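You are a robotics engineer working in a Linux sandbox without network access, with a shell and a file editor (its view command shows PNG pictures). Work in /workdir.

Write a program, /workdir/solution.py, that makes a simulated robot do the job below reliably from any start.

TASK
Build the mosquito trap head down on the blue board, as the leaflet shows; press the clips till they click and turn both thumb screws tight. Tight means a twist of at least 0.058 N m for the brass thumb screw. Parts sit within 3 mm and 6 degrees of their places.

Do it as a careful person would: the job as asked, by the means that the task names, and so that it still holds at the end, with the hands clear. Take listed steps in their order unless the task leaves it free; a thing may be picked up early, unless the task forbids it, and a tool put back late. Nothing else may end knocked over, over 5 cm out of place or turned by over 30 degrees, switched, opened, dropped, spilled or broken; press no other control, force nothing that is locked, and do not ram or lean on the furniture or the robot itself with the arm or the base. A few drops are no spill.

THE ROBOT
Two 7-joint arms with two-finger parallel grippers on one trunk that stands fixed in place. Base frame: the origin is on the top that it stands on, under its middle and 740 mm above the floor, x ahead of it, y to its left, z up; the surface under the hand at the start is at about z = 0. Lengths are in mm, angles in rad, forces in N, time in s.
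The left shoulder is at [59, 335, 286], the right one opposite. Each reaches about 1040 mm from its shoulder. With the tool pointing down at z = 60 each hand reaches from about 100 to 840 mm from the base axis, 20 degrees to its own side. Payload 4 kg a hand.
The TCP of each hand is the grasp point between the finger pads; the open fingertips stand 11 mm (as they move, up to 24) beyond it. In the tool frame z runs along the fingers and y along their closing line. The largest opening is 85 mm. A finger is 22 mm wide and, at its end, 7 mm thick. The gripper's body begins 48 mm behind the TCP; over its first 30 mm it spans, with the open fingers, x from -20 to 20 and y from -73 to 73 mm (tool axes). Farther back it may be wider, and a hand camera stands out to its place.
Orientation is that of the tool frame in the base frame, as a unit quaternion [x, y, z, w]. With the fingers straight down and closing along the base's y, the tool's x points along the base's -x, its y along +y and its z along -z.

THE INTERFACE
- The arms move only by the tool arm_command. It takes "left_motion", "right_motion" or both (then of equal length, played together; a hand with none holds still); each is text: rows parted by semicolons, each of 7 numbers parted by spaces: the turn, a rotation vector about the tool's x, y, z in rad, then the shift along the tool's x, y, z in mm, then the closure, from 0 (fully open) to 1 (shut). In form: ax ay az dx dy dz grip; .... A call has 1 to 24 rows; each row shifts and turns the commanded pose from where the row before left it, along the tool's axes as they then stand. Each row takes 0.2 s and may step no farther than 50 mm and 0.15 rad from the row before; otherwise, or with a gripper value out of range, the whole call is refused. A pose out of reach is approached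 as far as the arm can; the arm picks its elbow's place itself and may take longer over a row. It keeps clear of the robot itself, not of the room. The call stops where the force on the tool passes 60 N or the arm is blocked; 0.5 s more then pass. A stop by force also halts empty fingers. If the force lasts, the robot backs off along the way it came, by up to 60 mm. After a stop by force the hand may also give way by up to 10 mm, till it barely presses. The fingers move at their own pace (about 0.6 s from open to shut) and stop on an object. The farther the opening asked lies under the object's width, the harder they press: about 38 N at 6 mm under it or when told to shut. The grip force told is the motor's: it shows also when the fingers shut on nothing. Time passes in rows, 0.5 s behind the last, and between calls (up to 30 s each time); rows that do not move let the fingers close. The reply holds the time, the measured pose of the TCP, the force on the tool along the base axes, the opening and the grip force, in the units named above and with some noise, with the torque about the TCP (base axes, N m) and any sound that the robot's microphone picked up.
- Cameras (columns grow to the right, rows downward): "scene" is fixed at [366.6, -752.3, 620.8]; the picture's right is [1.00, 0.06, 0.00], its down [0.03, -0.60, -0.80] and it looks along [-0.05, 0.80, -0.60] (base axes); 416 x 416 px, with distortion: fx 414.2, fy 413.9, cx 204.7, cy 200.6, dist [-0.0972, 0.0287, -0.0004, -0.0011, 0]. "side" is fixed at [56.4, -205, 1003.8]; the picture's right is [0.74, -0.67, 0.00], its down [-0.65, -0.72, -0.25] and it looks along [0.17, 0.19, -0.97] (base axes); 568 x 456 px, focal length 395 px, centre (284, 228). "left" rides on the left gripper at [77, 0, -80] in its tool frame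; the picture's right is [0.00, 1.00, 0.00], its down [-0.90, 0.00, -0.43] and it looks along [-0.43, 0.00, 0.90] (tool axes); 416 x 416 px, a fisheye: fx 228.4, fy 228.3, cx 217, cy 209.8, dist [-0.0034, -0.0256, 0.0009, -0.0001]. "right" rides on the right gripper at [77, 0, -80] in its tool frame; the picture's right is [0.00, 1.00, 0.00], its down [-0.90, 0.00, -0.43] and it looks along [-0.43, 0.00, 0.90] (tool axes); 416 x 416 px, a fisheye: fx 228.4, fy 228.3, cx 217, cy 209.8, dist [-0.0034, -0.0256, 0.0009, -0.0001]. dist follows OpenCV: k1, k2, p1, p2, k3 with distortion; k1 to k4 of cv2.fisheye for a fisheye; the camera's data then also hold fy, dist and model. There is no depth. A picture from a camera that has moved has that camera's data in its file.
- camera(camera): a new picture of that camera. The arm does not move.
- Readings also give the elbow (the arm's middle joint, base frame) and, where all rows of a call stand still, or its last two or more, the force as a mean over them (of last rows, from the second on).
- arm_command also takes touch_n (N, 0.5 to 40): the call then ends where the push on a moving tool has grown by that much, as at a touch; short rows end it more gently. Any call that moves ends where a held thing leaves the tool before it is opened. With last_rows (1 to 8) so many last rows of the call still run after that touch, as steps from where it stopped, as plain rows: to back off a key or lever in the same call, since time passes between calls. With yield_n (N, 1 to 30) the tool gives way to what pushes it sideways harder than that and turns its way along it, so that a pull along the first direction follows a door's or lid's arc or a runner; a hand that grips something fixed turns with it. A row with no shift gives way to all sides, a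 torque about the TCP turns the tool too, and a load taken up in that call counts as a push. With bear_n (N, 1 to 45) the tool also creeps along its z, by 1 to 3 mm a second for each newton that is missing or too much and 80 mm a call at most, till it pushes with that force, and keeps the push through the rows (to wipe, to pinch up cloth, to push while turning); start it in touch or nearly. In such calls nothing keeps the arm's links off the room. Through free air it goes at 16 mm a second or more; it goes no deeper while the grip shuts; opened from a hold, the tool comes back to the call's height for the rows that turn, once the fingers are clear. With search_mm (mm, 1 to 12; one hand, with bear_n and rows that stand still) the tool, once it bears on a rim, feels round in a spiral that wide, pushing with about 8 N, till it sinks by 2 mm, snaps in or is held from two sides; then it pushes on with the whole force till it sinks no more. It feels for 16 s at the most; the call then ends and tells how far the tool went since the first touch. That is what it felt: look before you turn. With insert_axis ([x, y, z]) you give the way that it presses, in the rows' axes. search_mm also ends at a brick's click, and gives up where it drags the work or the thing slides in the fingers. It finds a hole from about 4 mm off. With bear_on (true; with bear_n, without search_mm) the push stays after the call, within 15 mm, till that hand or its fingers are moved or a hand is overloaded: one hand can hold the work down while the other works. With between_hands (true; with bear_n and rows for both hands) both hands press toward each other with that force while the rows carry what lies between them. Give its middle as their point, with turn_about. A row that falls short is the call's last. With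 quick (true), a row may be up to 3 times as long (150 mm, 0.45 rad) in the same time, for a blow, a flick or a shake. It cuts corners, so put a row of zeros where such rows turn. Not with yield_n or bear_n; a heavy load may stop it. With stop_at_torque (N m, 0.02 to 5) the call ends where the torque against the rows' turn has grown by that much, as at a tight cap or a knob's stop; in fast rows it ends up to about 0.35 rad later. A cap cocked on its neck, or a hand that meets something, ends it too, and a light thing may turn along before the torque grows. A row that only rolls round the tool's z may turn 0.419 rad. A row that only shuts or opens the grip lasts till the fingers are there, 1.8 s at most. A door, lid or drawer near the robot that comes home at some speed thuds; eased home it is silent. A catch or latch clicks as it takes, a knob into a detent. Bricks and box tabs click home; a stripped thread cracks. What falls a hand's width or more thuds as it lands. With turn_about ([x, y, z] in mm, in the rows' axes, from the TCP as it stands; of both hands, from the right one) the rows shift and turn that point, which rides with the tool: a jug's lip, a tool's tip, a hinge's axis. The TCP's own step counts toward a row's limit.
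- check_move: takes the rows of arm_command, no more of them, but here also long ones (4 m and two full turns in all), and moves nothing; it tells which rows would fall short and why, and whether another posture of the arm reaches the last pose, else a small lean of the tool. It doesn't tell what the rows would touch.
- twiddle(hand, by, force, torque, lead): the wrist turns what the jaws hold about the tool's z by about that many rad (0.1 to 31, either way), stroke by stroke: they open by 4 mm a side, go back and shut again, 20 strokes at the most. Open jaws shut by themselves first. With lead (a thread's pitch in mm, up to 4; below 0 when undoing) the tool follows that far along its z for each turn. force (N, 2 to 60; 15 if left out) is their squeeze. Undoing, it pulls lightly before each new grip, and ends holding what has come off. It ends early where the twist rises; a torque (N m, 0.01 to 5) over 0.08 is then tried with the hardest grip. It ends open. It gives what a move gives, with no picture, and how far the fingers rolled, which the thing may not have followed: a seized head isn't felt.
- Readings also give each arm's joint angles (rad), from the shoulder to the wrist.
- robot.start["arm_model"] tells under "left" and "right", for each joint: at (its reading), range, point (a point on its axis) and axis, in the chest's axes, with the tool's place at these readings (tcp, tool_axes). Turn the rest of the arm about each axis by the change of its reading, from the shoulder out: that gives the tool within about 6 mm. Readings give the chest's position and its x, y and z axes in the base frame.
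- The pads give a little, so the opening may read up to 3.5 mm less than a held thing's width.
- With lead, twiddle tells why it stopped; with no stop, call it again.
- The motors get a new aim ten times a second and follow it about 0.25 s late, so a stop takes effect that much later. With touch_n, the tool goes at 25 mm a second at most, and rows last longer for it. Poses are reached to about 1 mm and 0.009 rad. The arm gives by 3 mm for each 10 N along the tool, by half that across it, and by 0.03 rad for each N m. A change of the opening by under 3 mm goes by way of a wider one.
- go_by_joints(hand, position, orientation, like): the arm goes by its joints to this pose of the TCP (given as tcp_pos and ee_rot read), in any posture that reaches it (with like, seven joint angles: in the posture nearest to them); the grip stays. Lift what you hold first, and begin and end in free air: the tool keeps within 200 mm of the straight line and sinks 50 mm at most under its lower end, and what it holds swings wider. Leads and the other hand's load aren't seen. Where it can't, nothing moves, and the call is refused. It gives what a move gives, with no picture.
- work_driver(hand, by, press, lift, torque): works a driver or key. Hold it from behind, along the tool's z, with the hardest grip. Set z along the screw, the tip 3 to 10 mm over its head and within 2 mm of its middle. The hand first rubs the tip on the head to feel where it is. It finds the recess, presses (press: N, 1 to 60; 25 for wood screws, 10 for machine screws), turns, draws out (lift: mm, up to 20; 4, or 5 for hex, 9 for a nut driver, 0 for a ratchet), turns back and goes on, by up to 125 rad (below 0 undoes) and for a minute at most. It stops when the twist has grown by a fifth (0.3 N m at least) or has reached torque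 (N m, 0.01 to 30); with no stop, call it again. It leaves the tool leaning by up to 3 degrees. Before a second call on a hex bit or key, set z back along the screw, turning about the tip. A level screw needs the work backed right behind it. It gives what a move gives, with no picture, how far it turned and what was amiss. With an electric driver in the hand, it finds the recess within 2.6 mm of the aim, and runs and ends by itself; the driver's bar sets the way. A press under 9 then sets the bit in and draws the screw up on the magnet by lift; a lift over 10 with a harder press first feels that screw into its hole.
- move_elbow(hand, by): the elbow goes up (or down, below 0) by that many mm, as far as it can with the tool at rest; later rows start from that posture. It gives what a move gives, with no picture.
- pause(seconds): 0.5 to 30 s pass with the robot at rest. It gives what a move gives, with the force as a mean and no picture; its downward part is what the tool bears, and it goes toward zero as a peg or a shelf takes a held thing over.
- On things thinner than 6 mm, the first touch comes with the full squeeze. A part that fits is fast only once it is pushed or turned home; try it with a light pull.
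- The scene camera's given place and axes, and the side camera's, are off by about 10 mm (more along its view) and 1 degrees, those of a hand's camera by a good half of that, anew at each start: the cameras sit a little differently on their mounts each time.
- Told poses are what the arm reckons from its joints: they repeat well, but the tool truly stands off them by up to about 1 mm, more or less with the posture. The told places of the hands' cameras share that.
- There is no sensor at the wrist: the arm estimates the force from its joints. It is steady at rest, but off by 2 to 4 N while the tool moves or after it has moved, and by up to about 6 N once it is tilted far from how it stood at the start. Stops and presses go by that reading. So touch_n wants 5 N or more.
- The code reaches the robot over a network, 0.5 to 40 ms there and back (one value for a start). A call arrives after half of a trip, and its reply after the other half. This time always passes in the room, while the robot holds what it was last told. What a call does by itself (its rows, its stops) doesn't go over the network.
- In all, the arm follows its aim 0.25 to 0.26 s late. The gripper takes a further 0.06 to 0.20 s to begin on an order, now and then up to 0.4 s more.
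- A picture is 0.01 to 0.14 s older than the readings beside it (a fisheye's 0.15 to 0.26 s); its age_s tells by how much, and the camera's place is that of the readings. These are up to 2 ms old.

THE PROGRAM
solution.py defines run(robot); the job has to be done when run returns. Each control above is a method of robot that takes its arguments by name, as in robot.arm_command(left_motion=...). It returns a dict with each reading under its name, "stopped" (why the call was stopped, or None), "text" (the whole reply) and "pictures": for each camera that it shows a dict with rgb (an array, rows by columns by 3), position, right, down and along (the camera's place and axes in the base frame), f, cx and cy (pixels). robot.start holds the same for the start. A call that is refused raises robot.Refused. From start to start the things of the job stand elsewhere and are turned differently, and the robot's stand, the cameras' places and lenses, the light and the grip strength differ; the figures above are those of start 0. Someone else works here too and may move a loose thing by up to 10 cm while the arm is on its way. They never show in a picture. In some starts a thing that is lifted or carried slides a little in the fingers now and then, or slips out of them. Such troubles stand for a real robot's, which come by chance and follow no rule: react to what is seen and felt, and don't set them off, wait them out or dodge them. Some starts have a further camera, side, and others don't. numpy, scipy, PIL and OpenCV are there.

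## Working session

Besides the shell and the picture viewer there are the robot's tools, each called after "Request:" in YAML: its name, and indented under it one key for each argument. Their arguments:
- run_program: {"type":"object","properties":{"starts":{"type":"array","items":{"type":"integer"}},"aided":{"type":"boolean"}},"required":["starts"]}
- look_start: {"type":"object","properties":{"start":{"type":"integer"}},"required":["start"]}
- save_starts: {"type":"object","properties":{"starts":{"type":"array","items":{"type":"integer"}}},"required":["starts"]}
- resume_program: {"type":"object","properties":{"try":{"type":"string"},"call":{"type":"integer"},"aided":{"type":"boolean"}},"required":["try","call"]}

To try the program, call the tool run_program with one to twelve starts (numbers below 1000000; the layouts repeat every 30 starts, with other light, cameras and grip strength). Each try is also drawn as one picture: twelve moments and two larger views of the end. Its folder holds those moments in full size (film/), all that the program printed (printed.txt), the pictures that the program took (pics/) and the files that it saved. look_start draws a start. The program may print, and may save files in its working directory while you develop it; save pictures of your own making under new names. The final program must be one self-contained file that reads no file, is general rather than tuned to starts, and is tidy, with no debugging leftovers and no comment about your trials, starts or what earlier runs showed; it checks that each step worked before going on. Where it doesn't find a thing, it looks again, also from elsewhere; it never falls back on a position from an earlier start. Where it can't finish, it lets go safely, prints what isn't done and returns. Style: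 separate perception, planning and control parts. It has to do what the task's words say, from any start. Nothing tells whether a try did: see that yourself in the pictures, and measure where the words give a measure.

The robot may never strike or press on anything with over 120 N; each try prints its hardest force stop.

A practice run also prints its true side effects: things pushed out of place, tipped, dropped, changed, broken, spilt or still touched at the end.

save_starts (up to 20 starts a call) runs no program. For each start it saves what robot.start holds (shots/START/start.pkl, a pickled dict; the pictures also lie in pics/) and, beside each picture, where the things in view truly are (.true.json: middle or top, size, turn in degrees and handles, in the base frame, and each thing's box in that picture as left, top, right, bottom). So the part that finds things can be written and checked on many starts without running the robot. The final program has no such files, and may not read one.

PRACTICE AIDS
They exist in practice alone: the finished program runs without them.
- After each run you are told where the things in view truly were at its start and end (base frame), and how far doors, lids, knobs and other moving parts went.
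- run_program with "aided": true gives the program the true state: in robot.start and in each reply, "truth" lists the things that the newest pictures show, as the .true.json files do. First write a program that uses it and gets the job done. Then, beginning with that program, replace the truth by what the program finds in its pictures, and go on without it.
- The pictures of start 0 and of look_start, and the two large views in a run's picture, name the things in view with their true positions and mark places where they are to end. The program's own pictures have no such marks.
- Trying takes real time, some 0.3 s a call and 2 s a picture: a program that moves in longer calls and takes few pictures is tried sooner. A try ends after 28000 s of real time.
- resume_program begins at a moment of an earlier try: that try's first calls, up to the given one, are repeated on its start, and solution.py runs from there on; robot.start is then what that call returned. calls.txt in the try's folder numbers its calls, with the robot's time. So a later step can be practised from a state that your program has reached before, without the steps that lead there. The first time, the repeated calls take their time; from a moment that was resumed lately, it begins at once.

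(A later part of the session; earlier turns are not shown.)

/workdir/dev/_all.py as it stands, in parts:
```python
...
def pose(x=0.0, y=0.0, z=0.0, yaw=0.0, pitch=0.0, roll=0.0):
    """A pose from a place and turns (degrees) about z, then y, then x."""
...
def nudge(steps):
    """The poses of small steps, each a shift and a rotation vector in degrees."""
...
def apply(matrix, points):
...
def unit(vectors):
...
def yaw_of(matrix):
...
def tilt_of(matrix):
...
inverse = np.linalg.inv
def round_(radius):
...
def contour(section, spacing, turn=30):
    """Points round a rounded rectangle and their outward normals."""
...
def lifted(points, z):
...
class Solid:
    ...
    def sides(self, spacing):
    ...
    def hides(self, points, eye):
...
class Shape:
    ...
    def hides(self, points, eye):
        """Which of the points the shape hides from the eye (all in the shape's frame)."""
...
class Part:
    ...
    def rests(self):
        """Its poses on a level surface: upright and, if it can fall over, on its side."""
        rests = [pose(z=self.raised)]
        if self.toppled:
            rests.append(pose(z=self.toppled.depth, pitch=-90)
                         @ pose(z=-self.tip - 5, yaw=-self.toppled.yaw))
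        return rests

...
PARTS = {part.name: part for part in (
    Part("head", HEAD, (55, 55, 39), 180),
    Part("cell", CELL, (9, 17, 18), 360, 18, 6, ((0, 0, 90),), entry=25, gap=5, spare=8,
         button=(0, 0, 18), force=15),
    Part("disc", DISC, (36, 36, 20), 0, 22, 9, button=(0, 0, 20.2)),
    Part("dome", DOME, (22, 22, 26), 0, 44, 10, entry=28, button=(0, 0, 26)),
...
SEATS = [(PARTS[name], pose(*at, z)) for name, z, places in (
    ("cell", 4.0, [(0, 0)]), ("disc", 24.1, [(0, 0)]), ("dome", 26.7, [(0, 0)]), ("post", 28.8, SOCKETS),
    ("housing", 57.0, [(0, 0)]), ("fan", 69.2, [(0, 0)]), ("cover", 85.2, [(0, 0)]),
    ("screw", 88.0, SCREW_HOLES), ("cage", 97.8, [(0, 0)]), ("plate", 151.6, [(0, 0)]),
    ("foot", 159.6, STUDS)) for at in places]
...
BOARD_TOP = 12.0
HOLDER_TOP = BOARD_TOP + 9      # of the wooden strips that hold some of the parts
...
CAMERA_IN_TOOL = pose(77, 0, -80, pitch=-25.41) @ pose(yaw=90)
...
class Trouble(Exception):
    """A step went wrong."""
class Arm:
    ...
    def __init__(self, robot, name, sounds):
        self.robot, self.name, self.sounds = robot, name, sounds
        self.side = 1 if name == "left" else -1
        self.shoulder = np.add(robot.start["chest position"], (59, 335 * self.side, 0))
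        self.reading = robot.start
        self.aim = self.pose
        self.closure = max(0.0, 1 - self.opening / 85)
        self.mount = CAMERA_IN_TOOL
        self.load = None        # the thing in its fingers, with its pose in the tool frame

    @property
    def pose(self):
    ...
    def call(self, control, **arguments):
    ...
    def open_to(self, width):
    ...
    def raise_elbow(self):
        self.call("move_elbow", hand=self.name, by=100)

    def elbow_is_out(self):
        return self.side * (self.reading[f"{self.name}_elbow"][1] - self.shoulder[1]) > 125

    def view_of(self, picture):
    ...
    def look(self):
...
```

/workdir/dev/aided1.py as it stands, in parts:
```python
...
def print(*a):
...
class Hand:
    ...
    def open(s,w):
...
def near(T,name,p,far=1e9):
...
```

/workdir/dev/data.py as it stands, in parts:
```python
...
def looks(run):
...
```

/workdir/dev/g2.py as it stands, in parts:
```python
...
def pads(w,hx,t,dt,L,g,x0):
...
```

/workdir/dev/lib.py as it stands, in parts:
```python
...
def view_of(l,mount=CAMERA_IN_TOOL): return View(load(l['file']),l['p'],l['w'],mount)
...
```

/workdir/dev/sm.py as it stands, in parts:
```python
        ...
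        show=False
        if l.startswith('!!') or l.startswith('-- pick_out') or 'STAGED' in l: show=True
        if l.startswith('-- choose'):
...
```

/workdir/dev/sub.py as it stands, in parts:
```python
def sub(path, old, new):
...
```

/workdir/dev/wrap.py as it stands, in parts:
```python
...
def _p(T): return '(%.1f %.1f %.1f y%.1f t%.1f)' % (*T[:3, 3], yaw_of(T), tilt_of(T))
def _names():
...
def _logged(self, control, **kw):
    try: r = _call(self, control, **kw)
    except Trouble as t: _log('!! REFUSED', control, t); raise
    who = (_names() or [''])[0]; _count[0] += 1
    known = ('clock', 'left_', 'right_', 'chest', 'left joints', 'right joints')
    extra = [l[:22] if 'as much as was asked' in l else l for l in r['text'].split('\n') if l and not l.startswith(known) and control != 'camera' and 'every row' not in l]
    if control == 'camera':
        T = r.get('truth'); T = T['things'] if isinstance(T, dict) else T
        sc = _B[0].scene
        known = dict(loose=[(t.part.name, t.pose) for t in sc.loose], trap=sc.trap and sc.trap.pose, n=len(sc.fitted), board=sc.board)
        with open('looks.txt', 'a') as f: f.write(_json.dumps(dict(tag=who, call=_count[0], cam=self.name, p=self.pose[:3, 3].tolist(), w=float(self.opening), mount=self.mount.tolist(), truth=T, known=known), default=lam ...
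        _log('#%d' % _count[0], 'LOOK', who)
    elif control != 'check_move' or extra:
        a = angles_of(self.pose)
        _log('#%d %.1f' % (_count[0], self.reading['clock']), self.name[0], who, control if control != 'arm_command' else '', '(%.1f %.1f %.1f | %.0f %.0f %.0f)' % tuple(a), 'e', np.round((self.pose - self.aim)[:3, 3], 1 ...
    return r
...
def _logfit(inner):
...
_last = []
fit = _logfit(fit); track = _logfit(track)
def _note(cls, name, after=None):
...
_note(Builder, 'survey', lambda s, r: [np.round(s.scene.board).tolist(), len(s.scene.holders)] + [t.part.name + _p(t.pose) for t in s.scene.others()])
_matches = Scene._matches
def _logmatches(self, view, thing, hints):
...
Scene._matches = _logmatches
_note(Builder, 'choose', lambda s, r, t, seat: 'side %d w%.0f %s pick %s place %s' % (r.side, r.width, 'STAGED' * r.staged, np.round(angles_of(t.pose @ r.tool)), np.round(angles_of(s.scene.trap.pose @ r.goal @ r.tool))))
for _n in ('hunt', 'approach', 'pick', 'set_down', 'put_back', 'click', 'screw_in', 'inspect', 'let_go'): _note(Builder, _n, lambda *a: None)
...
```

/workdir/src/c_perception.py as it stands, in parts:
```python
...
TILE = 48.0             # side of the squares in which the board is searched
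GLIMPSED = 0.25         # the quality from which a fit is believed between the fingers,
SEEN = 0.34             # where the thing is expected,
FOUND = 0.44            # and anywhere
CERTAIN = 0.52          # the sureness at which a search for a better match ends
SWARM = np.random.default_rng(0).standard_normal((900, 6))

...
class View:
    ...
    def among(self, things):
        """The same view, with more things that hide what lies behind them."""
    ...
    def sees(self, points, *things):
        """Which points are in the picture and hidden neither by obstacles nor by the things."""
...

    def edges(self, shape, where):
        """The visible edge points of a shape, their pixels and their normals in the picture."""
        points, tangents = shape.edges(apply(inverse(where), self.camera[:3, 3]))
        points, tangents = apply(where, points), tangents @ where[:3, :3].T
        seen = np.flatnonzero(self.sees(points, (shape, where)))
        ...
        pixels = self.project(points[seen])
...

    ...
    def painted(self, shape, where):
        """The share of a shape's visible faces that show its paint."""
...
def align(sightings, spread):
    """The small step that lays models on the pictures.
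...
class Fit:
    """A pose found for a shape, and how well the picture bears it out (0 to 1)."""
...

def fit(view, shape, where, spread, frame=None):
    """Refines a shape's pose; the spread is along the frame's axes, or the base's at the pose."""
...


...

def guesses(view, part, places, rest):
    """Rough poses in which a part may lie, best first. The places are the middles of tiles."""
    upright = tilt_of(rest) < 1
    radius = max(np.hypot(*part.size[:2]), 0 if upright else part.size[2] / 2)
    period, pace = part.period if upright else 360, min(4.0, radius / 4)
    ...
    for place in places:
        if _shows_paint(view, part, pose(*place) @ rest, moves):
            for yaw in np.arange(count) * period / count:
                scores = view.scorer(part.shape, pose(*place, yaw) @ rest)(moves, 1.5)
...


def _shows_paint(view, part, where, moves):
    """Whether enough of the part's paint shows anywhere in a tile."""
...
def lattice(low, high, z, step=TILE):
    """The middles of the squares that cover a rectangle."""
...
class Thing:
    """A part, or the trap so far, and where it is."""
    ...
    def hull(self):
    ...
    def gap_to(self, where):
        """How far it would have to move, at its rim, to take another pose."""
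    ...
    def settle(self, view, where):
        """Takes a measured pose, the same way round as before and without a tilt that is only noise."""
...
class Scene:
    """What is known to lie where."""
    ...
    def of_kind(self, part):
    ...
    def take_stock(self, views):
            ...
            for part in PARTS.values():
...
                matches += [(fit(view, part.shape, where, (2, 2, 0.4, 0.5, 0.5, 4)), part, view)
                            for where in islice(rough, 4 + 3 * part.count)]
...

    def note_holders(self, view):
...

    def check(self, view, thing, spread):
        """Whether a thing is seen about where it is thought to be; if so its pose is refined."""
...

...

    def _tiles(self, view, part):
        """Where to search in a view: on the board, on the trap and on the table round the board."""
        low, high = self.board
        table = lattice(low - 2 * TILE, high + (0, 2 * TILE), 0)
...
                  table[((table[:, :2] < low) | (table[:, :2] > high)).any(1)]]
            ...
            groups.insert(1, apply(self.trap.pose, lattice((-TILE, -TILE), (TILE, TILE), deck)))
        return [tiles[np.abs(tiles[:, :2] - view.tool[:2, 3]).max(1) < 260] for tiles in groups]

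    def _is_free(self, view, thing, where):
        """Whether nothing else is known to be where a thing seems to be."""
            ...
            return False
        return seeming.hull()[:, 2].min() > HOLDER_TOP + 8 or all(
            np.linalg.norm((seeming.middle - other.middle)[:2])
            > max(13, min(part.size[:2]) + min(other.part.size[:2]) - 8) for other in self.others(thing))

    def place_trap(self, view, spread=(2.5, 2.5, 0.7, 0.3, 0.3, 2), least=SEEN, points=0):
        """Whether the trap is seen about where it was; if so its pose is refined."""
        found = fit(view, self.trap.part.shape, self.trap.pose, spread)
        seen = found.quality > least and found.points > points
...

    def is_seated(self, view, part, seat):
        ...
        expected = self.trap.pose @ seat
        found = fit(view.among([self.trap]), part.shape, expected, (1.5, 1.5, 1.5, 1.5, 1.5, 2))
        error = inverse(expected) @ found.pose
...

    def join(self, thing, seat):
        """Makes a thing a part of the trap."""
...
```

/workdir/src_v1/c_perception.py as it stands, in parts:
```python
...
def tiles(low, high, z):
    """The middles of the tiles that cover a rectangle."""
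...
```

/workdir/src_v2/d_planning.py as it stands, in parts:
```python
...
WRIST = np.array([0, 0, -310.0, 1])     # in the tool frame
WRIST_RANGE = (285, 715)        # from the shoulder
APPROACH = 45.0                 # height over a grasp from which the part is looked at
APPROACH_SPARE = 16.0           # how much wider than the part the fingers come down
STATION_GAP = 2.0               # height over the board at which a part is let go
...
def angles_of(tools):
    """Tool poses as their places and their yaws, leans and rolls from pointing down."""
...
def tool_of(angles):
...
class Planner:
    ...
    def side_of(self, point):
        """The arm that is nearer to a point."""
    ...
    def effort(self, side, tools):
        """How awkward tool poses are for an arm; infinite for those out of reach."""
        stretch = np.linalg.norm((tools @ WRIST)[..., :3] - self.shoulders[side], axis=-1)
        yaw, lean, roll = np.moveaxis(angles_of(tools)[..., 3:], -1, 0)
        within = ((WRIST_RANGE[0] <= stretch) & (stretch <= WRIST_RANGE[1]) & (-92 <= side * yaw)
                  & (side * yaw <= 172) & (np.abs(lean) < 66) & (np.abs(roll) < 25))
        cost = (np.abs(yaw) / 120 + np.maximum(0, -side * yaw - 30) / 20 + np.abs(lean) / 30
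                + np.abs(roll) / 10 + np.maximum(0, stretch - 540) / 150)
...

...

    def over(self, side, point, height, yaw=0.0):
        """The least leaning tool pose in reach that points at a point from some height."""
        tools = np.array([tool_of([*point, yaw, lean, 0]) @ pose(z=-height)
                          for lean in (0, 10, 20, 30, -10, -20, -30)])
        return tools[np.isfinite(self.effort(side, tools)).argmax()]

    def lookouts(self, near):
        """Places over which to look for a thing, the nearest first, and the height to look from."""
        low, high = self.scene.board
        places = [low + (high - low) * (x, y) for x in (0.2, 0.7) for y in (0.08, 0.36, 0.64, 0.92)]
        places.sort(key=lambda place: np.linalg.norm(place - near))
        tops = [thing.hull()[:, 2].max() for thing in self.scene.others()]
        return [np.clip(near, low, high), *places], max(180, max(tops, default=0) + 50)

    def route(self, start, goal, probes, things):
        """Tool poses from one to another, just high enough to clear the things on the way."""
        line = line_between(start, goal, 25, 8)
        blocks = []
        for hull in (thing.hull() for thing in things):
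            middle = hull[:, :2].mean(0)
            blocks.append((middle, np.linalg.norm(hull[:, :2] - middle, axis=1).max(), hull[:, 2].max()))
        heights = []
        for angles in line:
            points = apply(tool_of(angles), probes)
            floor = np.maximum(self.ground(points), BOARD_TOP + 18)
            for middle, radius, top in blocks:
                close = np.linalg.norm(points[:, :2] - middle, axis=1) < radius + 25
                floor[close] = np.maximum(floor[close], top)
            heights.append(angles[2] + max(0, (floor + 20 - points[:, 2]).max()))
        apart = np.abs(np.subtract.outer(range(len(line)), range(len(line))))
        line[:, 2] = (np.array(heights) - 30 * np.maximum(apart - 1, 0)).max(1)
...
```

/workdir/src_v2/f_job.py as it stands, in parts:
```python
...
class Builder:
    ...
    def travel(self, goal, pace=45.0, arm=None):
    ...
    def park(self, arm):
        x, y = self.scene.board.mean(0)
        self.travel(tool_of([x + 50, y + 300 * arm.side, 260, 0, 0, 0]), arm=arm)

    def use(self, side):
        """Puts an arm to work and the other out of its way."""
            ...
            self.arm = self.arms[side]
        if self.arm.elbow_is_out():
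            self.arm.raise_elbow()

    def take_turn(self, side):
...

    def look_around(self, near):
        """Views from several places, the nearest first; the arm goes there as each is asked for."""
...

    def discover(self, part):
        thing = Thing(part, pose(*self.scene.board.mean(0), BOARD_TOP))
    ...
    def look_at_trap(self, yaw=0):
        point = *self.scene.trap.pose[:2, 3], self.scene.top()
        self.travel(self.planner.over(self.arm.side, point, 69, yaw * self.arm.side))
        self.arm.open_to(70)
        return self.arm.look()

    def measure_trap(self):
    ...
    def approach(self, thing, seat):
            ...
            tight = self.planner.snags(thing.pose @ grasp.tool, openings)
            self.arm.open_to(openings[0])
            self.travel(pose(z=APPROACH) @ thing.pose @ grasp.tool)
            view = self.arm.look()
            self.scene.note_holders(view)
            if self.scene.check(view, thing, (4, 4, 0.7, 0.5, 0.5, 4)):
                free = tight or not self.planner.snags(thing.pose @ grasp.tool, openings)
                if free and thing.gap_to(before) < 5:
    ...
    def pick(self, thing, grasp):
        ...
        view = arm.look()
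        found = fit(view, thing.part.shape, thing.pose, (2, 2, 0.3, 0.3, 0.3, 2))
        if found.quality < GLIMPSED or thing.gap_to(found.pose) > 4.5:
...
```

```bash
cd /workdir/dev && python - <<'EOF'
from sub import sub
import re
P='/workdir/src/c_perception.py'
s=open(P).read()
a=s.index('def fit(view'); b=s.index('def guesses(')
s=s[:a]+'''def fit(views, shape, where, spread, frame=None):
    """Refines a shape's pose; the spread is along the frame's axes, or the base's at the pose."""
    frame = pose(*where[:3, 3]) if frame is None else frame
    step, normals, weights = align([(view, shape, where, frame) for view in views], spread)
    where = frame @ nudge(step) @ inverse(frame) @ where
    shares = (normals @ contour(round_(1), np.inf, 15)[1].T) ** 4
    weakest = (weights @ shares / (shares.sum(0) + 0.5)).min()
    paint = np.mean([view.painted(shape, where) for view in views])
    trust = min(1.0, 0.25 + paint) * min(1.0, len(weights) / len(views) / 15)
    return Fit(where, trust * weights.mean(), trust * weakest, len(weights))


def in_fingers(view, thing, pinch):
    """Measures a held thing, given in the tool frame. It may have slid, but only along the pads."""
    shape, where = thing.part.shape, view.tool @ thing.pose
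    small = thing.part.size[0] < 10
    spread = (0.35, 0.35, 1.2, 0.5, 1.0, 1.0) if small else (1.5, 0.4, 1.5, 0.5, 2.0, 2.0)
    pivot = view.tool @ pose(*apply(thing.pose, pinch))
    found = fit([view], shape, where, spread, pivot)
    if found.quality < 0.45:
        slid = fit([view], shape, where, (4, 0.5, 4, 1, 8, 4), pivot)
        slid = fit([view], shape, slid.pose, (1.5, 0.3, 1.5, 0.5, 3, 1.5), pivot)
        found = slid if slid.quality > found.quality + 0.12 else found
    return Thing(thing.part, inverse(view.tool) @ found.pose) if found.quality > GLIMPSED else thing


'''+s[b:]
a=s.index('    def check(self'); b=s.index('    def _tiles(')
s=s[:a]+'''    def check(self, view, thing):
        """Whether a thing is seen about where it is thought to be; if so its pose is refined."""
        found = fit([view.among(self.others(thing))], thing.part.shape, thing.pose,
                    (4, 4, 0.7, 0.5, 0.5, 4))
        if found.quality > SEEN:
            thing.settle(view, found.pose)
        return found.quality > SEEN

    def propose(self, view, thing, hints, refuted):
        """The likeliest pose of a thing in a view, away from the refuted places; or None."""
        crowded = view.among(self.others(thing))
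        poses = [where for where in hints if self._shown(crowded, thing, where) > 0.3]
        poses += self._candidates(crowded, thing, view.tool[:2, 3], 260)
        matches = [fit([crowded], thing.part.shape, where, (3, 3, 1.5, 2, 2, 5)) for where in poses]
        for found in sorted(matches, key=lambda each: -each.sureness):
            middle = Thing(thing.part, found.pose).middle
            if found.sureness > SUSPECTED and all(np.linalg.norm(middle - each) > 15 for each in refuted):
                return found.pose
        return None

    def examine(self, views, thing, proposed, hints):
        """Whether two views from close by bear out a proposal, and how the thing really lies."""
        part, seeming = thing.part, Thing(thing.part, proposed)
        views = [view.among(self.others(thing)) for view in views]
        poses = [proposed, *[where for where in hints if seeming.gap_to(where) < 40]]
        for view in views:
            poses += self._candidates(view, thing, seeming.middle[:2], TILE)
        matches = [fit(views, part.shape, where, (2.5, 2.5, 1.5, 1, 1, 5)) for where in poses]
        best = max(matches, key=lambda each: each.sureness)
        if best.sureness < CERTAIN:
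            best = max(best, self._leaning(views, part, best.pose), key=lambda each: each.sureness)
        if part.period == 180 and part.size[0] == part.size[1]:
            turned = fit(views, part.shape, best.pose @ pose(yaw=90), (1, 1, 1, 1, 1, 1))
            best = max(best, turned, key=lambda each: each.quality)
        if best.sureness > FOUND and self._is_free(views[0], thing, best.pose, alike_only=True):
            thing.settle(max(views, key=lambda view: view.faces(best.pose)), best.pose)
            return True
        return False

    def _leaning(self, views, part, where):
        """The best fit of a part that leans on something."""
        level = pose(*Thing(part, where).middle)
        starts = [level @ pose(z=part.size[0] / 3, yaw=way) @ pose(pitch=27) @ pose(yaw=-way)
                  @ inverse(level) @ where for way in range(0, 360, 45)]
        matches = [Fit(each, 0, 0, 0) for each in (where, *starts)]
        for spread, kept in ((8, 9), (5, 3), (2, 2)):
            matches = [fit(views, part.shape, each.pose, [spread] * 6) for each in matches[:kept]]
            matches.sort(key=lambda each: -each.sureness)
        return matches[0]

    def _candidates(self, view, thing, near, reach):
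        """Rough poses of a thing on free ground near a place, for every way in which it may rest."""
        def possible(where):
            return self._is_free(view, thing, where) and self._shown(view, thing, where) > 0.6

        poses = []
        for places, rest in product(self._tiles(thing.part, near, reach), thing.part.rests):
            poses += islice(filter(possible, islice(guesses(view, thing.part, places, rest), 60)), 3)
        return poses

    @staticmethod
    def _shown(view, thing, where):
        """The share of a thing that would be in sight in some pose."""
        return view.sees(apply(pose(z=3) @ where, thing.part.shape.hull)).mean()

'''+s[b:]
open(P,'w').write(s)
sub('c','''    def _tiles(self, view, part):
        """Where to search in a view: on the board, on the trap and on the table round the board."""
        low, high = self.board
        table = lattice(low - 2 * TILE, high + (0, 2 * TILE), 0)
        groups = [lattice(low - 10, high + 10, BOARD_TOP),''','''    def _tiles(self, part, near, reach):
        """Where to search near a place: on the board, on the trap and on the table round the board."""
        low, high = self.board
        table = lattice(low - 2 * TILE, high + (-TILE, 2 * TILE), 0)
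        groups = [lattice(low - 10, high + (-10, 10), BOARD_TOP),''')
sub('c','np.abs(tiles[:, :2] - view.tool[:2, 3]).max(1) < 260]','np.abs(tiles[:, :2] - near).max(1) < reach]')
sub('c','''                rough = guesses(view, part, self._tiles(view, part)[0], part.rests[0])
                matches += [(fit(view,''','''                rough = guesses(view, part, self._tiles(part, view.tool[:2, 3], 260)[0], part.rests[0])
                matches += [(fit([view],''')
sub('c','''    def _is_free(self, view, thing, where):''','''    def _is_free(self, view, thing, where, alike_only=False):''')
sub('c','''        return seeming.hull()[:, 2].min() > HOLDER_TOP + 8 or all(
''','''        if seeming.middle[0] > self.board[1, 0] + 5:        # the leaflet and its drawings are there
            return False
        return alike_only or seeming.hull()[:, 2].min() > HOLDER_TOP + 8 or all(
''')
sub('c','found = fit(view, self.trap.part.shape','found = fit([view], self.trap.part.shape')
sub('c','fit(view.among([self.trap]), part.shape','fit([view.among([self.trap])], part.shape')
sub('c','''    def edges(self, shape, where):
        """The visible edge points of a shape, their''','''    def faces(self, where):
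        """How squarely the camera looks along a pose's z axis, from 0 to 1."""
        return abs(unit(apply(inverse(where), self.camera[:3, 3]))[2])

    def edges(self, shape, where):
        """The visible edge points of a shape, their''')
sub('c','''        if _shows_paint(view, part, pose(*place) @ rest, moves):
''','''        if any(_shows_paint(view, part, pose(*place, yaw) @ rest, moves)
               for yaw in range(0, max(period, 1), 90)):
''')
sub('c','''GLIMPSED = 0.25         # the quality from which a fit is believed between the fingers,
SEEN = 0.34             # where the thing is expected,
FOUND = 0.44            # and anywhere
CERTAIN = 0.52          # the sureness at which a search for a better match ends
''','''SUSPECTED = 0.24        # the grade from which a fit is worth a closer look,
GLIMPSED = 0.25         # from which it is believed between the fingers,
SEEN = 0.34             # where the thing is expected,
FOUND = 0.44            # and anywhere,
CERTAIN = 0.55          # and from which no better one is looked for
''')
sub('b','''        """Its poses on a level surface: upright and, if it can fall over, on its side."""''','''        """Its poses on a level surface: upright and, if it topples, upside down and on its side."""''')
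sub('b','''            rests.append(pose(z=self.toppled.depth, pitch=-90)
                         @ pose(z=-self.tip - 5, yaw=-self.toppled.yaw))
''','''            lying = pose(z=-self.size[2] / 2, yaw=-self.toppled.yaw)
            rests += [pose(z=self.size[2], roll=180), pose(z=self.toppled.depth, pitch=-90) @ lying]
''')
sub('c','''    upright = tilt_of(rest) < 1
''','''    upright = abs(rest[2, 2]) > 0.99
''')
# planning
sub('d','''WRIST_RANGE = (285, 715)        # from the shoulder
''','''WRIST_RANGE = (285, 715)        # from the shoulder
UPPER_ARM, FOREARM = 420.0, 315.0
''')
sub('d','''        stretch = np.linalg.norm((tools @ WRIST)[..., :3] - self.shoulders[side], axis=-1)
        yaw, lean, roll = np.moveaxis(angles_of(tools)[..., 3:], -1, 0)
        within = ((WRIST_RANGE[0] <= stretch) & (stretch <= WRIST_RANGE[1]) & (-92 <= side * yaw)
                  & (side * yaw <= 172) & (np.abs(lean) < 66) & (np.abs(roll) < 25))
''','''        wrist = (tools @ WRIST)[..., :3] - self.shoulders[side]
        stretch = np.linalg.norm(wrist, axis=-1)
        yaw, lean, roll = np.moveaxis(angles_of(tools)[..., 3:], -1, 0)
        # Where the upper arm would have to stand upright, the arm swings into another posture.
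        within = ((np.linalg.norm(wrist - (0, 0, UPPER_ARM), axis=-1) > FOREARM + 50)
                  & (WRIST_RANGE[0] <= stretch) & (stretch <= WRIST_RANGE[1])
                  & (-92 <= side * yaw) & (side * yaw <= 172) & (abs(lean) < 66) & (abs(roll) < 25))
''')
s=open('/workdir/src/d_planning.py').read()
a=s.index('    def over(self'); b=s.index('    def route(')
s=s[:a]+'''    def over(self, side, point, height, yaw=0.0):
        """The least leaning tool pose in reach that points at a point from some height."""
        tools = np.array([pose(*point, pitch=lean) @ tool_of([0, 0, height, yaw, 0, 0])
                          for lean in (0, 10, 20, 30, -10, -20, -30)])
        return tools[np.isfinite(self.effort(side, tools)).argmax()]

    def viewpoint(self, side, point, height, yaw=0.0):
        """Like over, but high enough to clear whatever stands near."""
        tops = [thing.hull()[:, 2].max() for thing in self.scene.others()
                if np.linalg.norm((thing.middle - point)[:2]) < 220]
        return self.over(side, point, max(height, max(tops, default=0) + 50 - point[2]), yaw)

    def lookouts(self, near):
        """Points of the board over which to look for a thing, the nearest first."""
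        low, high = self.scene.board
        places = [low + (high - low) * (x, y) for x in (0.25, 0.75) for y in (0.1, 0.37, 0.63, 0.9)]
        places.sort(key=lambda place: np.linalg.norm(place - near[:2]))
        return lifted([np.clip(near[:2], low + 40, high - 40), *places], BOARD_TOP)

    def vantages(self, side, point, others):
        """Two tool poses from which the camera sees a point from different sides."""
        def hidden(tool):
            ends = np.array([point + (0, 0, 5), (tool @ CAMERA_IN_TOOL)[:3, 3]])
            return any(other.part.shape.hides(own[:1], own[1])[0]
                       for other in others for own in [apply(inverse(other.pose), ends)])

        return sorted((self.viewpoint(side, point, 90, side * yaw) for yaw in (0, 80, -70, 150)),
                      key=hidden)[:2]

'''+s[b:]
open('/workdir/src/d_planning.py','w').write(s)
s=open('/workdir/src/f_job.py').read()
a=s.index('    def look_around('); b=s.index('    def discover(')
s=s[:a]+'''    def look_from(self, tool, opening=85):
        self.travel(tool)
        self.arm.open_to(opening)
        view = self.arm.look()
        self.scene.note_holders(view)
        return view

    def hunt(self, thing, near, *hints):
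        """Looks for a thing from several places, and closely wherever it seems to be."""
        hints, refuted = (thing.pose, *hints), []
        for place in self.planner.lookouts(near):
            self.use(self.planner.side_of(place))
            view = self.look_from(self.planner.viewpoint(self.arm.side, place, 180))
            proposed = self.scene.propose(view, thing, hints, refuted)
            if proposed is not None:
                point = Thing(thing.part, proposed).middle
                self.use(self.planner.side_of(point))
                tools = self.planner.vantages(self.arm.side, point, self.scene.others(thing))
                if self.scene.examine([self.look_from(tool) for tool in tools], thing, proposed, hints):
                    return
                refuted.append(point)
        raise Trouble(f"the {thing.part.name} is nowhere to be seen")

'''+s[b:]
open('/workdir/src/f_job.py','w').write(s)
sub('f','''        self.travel(self.planner.over(self.arm.side, point, 69, yaw * self.arm.side))
        self.arm.open_to(70)
        return self.arm.look()
''','''        return self.look_from(self.planner.over(self.arm.side, point, 69, yaw * self.arm.side), 70)
''')
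sub('f','''            self.arm.open_to(openings[0])
            self.travel(pose(z=APPROACH) @ thing.pose @ grasp.tool)
            view = self.arm.look()
            self.scene.note_holders(view)
            if self.scene.check(view, thing, (4, 4, 0.7, 0.5, 0.5, 4)):
''','''            self.arm.open_to(openings[0])
            view = self.look_from(pose(z=APPROACH) @ thing.pose @ grasp.tool, openings[0])
            if self.scene.check(view, thing):
''')
sub('f','found = fit(view, thing.part','found = fit([view], thing.part')
sub('f','''        if self.arm.elbow_is_out():
            self.arm.raise_elbow()
''','''        if self.arm.is_contorted():
            with suppress(Trouble):
                self.travel(self.planner.berth(side))
            self.arm.straighten(self.planner.berth(side))
''')
sub('f','''        x, y = self.scene.board.mean(0)
        self.travel(tool_of([x + 50, y + 300 * arm.side, 260, 0, 0, 0]), arm=arm)
''','''        self.travel(self.planner.berth(arm.side), arm=arm)
''')
sub('d','''    def over(self''','''    def berth(self, side):
        """Where a hand waits."""
        x, y = self.scene.board.mean(0)
        return tool_of([x + 70, y + 300 * side, 260, 0, 0, 0])

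    def over(self''')
sub('e','''        self.call("move_elbow", hand=self.name, by=100)

    def elbow_is_out(self):
        return self.side * (self.reading[f"{self.name}_elbow"][1] - self.shoulder[1]) > 125
''','''        """Takes up the posture in which the elbow keeps over the board."""
        self.call("move_elbow", hand=self.name, by=100)
        self.posture = list(self.reading[f"{self.name}_joint angles"])

    def is_contorted(self):
        outward = self.side * (self.reading[f"{self.name}_elbow"][1] - self.shoulder[1])
        return outward > 125 or abs(self.reading[f"{self.name}_joint angles"][0]) > 2.2

    def straighten(self, tool):
        """Goes back into the good posture, at a pose in free air."""
        self.call("go_by_joints", hand=self.name, position=tool[:3, 3].tolist(), like=self.posture,
                  orientation=Rotation.from_matrix(tool[:3, :3]).as_quat().tolist())
        self.aim = self.pose
''')
sub('e','''        self.mount = CAMERA_IN_TOOL
''','''        self.mount = CAMERA_IN_TOOL
        self.posture = None
''')
s=open('wrap.py').read()
s=s.replace('fit = _logfit(fit); track = _logfit(track)','fit = _logfit(fit)')
a=s.index('_matches = Scene._matches'); b=s.index("_note(Builder, 'choose'")
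s=s[:a]+'''def _best(): return ' '.join('%s %.2f;' % (_p(f.pose), f.sureness) for f in sorted(_last, key=lambda f: -f.sureness)[:1])
_note(Scene, 'propose', lambda s, r, *a: _best() if r is not None else 'none')
_note(Scene, 'examine', lambda s, r, v, t, *a: '%s %s' % (_p(t.pose) if r else 'REFUTED', _best()))
'''+s[b:]
s=s.replace("extra or '')","'j', self.reading[self.name + '_joint angles'][0], self.reading[self.name + '_joint angles'][1], extra or '')")
s=s.replace("    who = (_names() or [''])[0]; _count","    who = ([n for n in _names() if n not in ('look_from', '_dropping')] or [''])[0]; _count")
open('wrap.py','w').write(s)
s=open('sm.py').read()
s=s.replace("l.startswith('-- pick_out')","l.startswith('-- propose') or l.startswith('-- examine') or 'go_by' in l")
open('sm.py','w').write(s)
EOF
python build.py; cat > x1.py <<'EOF'
# offline: propose on the recorded hunt views of a run, examine with pairs of them
from lib import *
import sys,time
def scene_of(l):
    k=l['known']; sc=Scene(np.array(k['board'])); sc.trap=Thing(PARTS['head'],np.array(k['trap']))
    for part,seat in SEATS[:k['n']]:
        t=Thing(part,seat); sc.loose.append(t); sc.join(t,seat)
    sc.loose=[Thing(PARTS[n],np.array(T)) for n,T in k['loose']]; return sc
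def P(T): return '(%.0f %.0f %.0f y%.0f t%.0f)'%(*T[:3,3],yaw_of(T),tilt_of(T))
if __name__=='__main__':
  for run,name,first in (('028_start10','disc',60),('028_start4','cell',40),('028_start8','housing',200),('028_start0','screw',288),('028_start0','screw',320),('028_start1','screw',280)):
    L=[l for l in looks(run) if l['call']>=first and l['tag']=='look_around'][:4]; sc=scene_of(L[0]); part=PARTS[name]
    tr=[(t['centre'],t['yaw'],t['tilt']) for t in L[0]['truth'] if name in t['name']]; print(run,name,tr)
    thing=min(sc.of_kind(part),key=lambda t:-t.middle[2] if first==320 else t.middle[0]+t.middle[1]/10); V=[view_of(l,np.array(l['mount'])) for l in L]; hints=(thing.pose,sc.trap.pose@SEATS[len(sc.fitted)][1]); t0=time.time()
    R=[sc.propose(v,thing,hints,[]) for v in V]; print('  ',[r is not None and P(r) for r in R],'%.0fs'%(time.time()-t0)); t0=time.time()
    r=next((r for r in R if r is not None),None)
    if r is not None:
        V.sort(key=lambda v:np.linalg.norm(v.camera[:3,3]-r[:3,3])); ok=sc.examine(V[:2],thing,r,hints); print('  ',ok,P(thing.pose),thing.middle,'%.0fs'%(time.time()-t0))
EOF
OMP_NUM_THREADS=1 python x1.py
```

```text
1790 lines
028_start10 disc [([310.0, 0.0, 41.0], -90.0, 37)]
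   ['(311 -5 14 y-0 t1)', '(317 -8 13 y0 t2)', '(309 -8 13 y-0 t3)', False] 1s
   True (310 -6 32 y-3 t36) [309.72  -0.61  40.09] 1s
028_start4 cell [([284.0, 39.0, 21.0], 91.0, 169)]
   ['(286 40 11 y-179 t1)', '(285 39 12 y179 t1)', '(286 39 12 y-177 t1)', '(287 39 12 y-178 t1)'] 4s
   True (286 39 11 y-179 t0) [286.09  39.36  19.97] 1s
028_start8 housing [([345.0, 15.0, 58.0], -86.0, 37)]
   ['(343 19 12 y-0 t1)', '(342 13 14 y86 t4)', '(379 -9 13 y20 t3)', '(345 38 14 y9 t5)'] 26s
   True (342 4 42 y-3 t37) [345.    14.46  57.55] 4s
028_start0 screw [([475.0, -18.0, 31.0], -89.0, 0), ([259.0, -119.0, 117.0], -109.0, 0)]
   ['(471 -18 14 y-0 t4)', '(259 -116 110 y0 t5)', '(367 -44 15 y-0 t1)', False] 6s
   False (475 -18 14 y0 t0) [474.62 -18.42  30.75] 1s
028_start0 screw [([373.0, -38.0, 29.0], -90.0, 180), ([259.0, -119.0, 117.0], -109.0, 0)]
   ['(259 -116 110 y0 t5)', '(367 -43 14 y-0 t1)', False, '(373 -38 45 y0 t179)'] 6s
   False (341 -37 102 y-0 t0) [341.29 -37.2  119.  ] 2s
028_start1 screw [([475.0, -18.0, 31.0], -90.0, 0), ([326.0, -122.0, 117.0], -122.0, 90)]
   ['(472 -18 15 y-0 t3)', '(473 -19 16 y0 t2)', '(313 -113 116 y-35 t91)', '(472 -15 16 y-0 t4)'] 7s
   False (476 -68 14 y0 t0) [475.6  -68.06  30.53] 2s
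```

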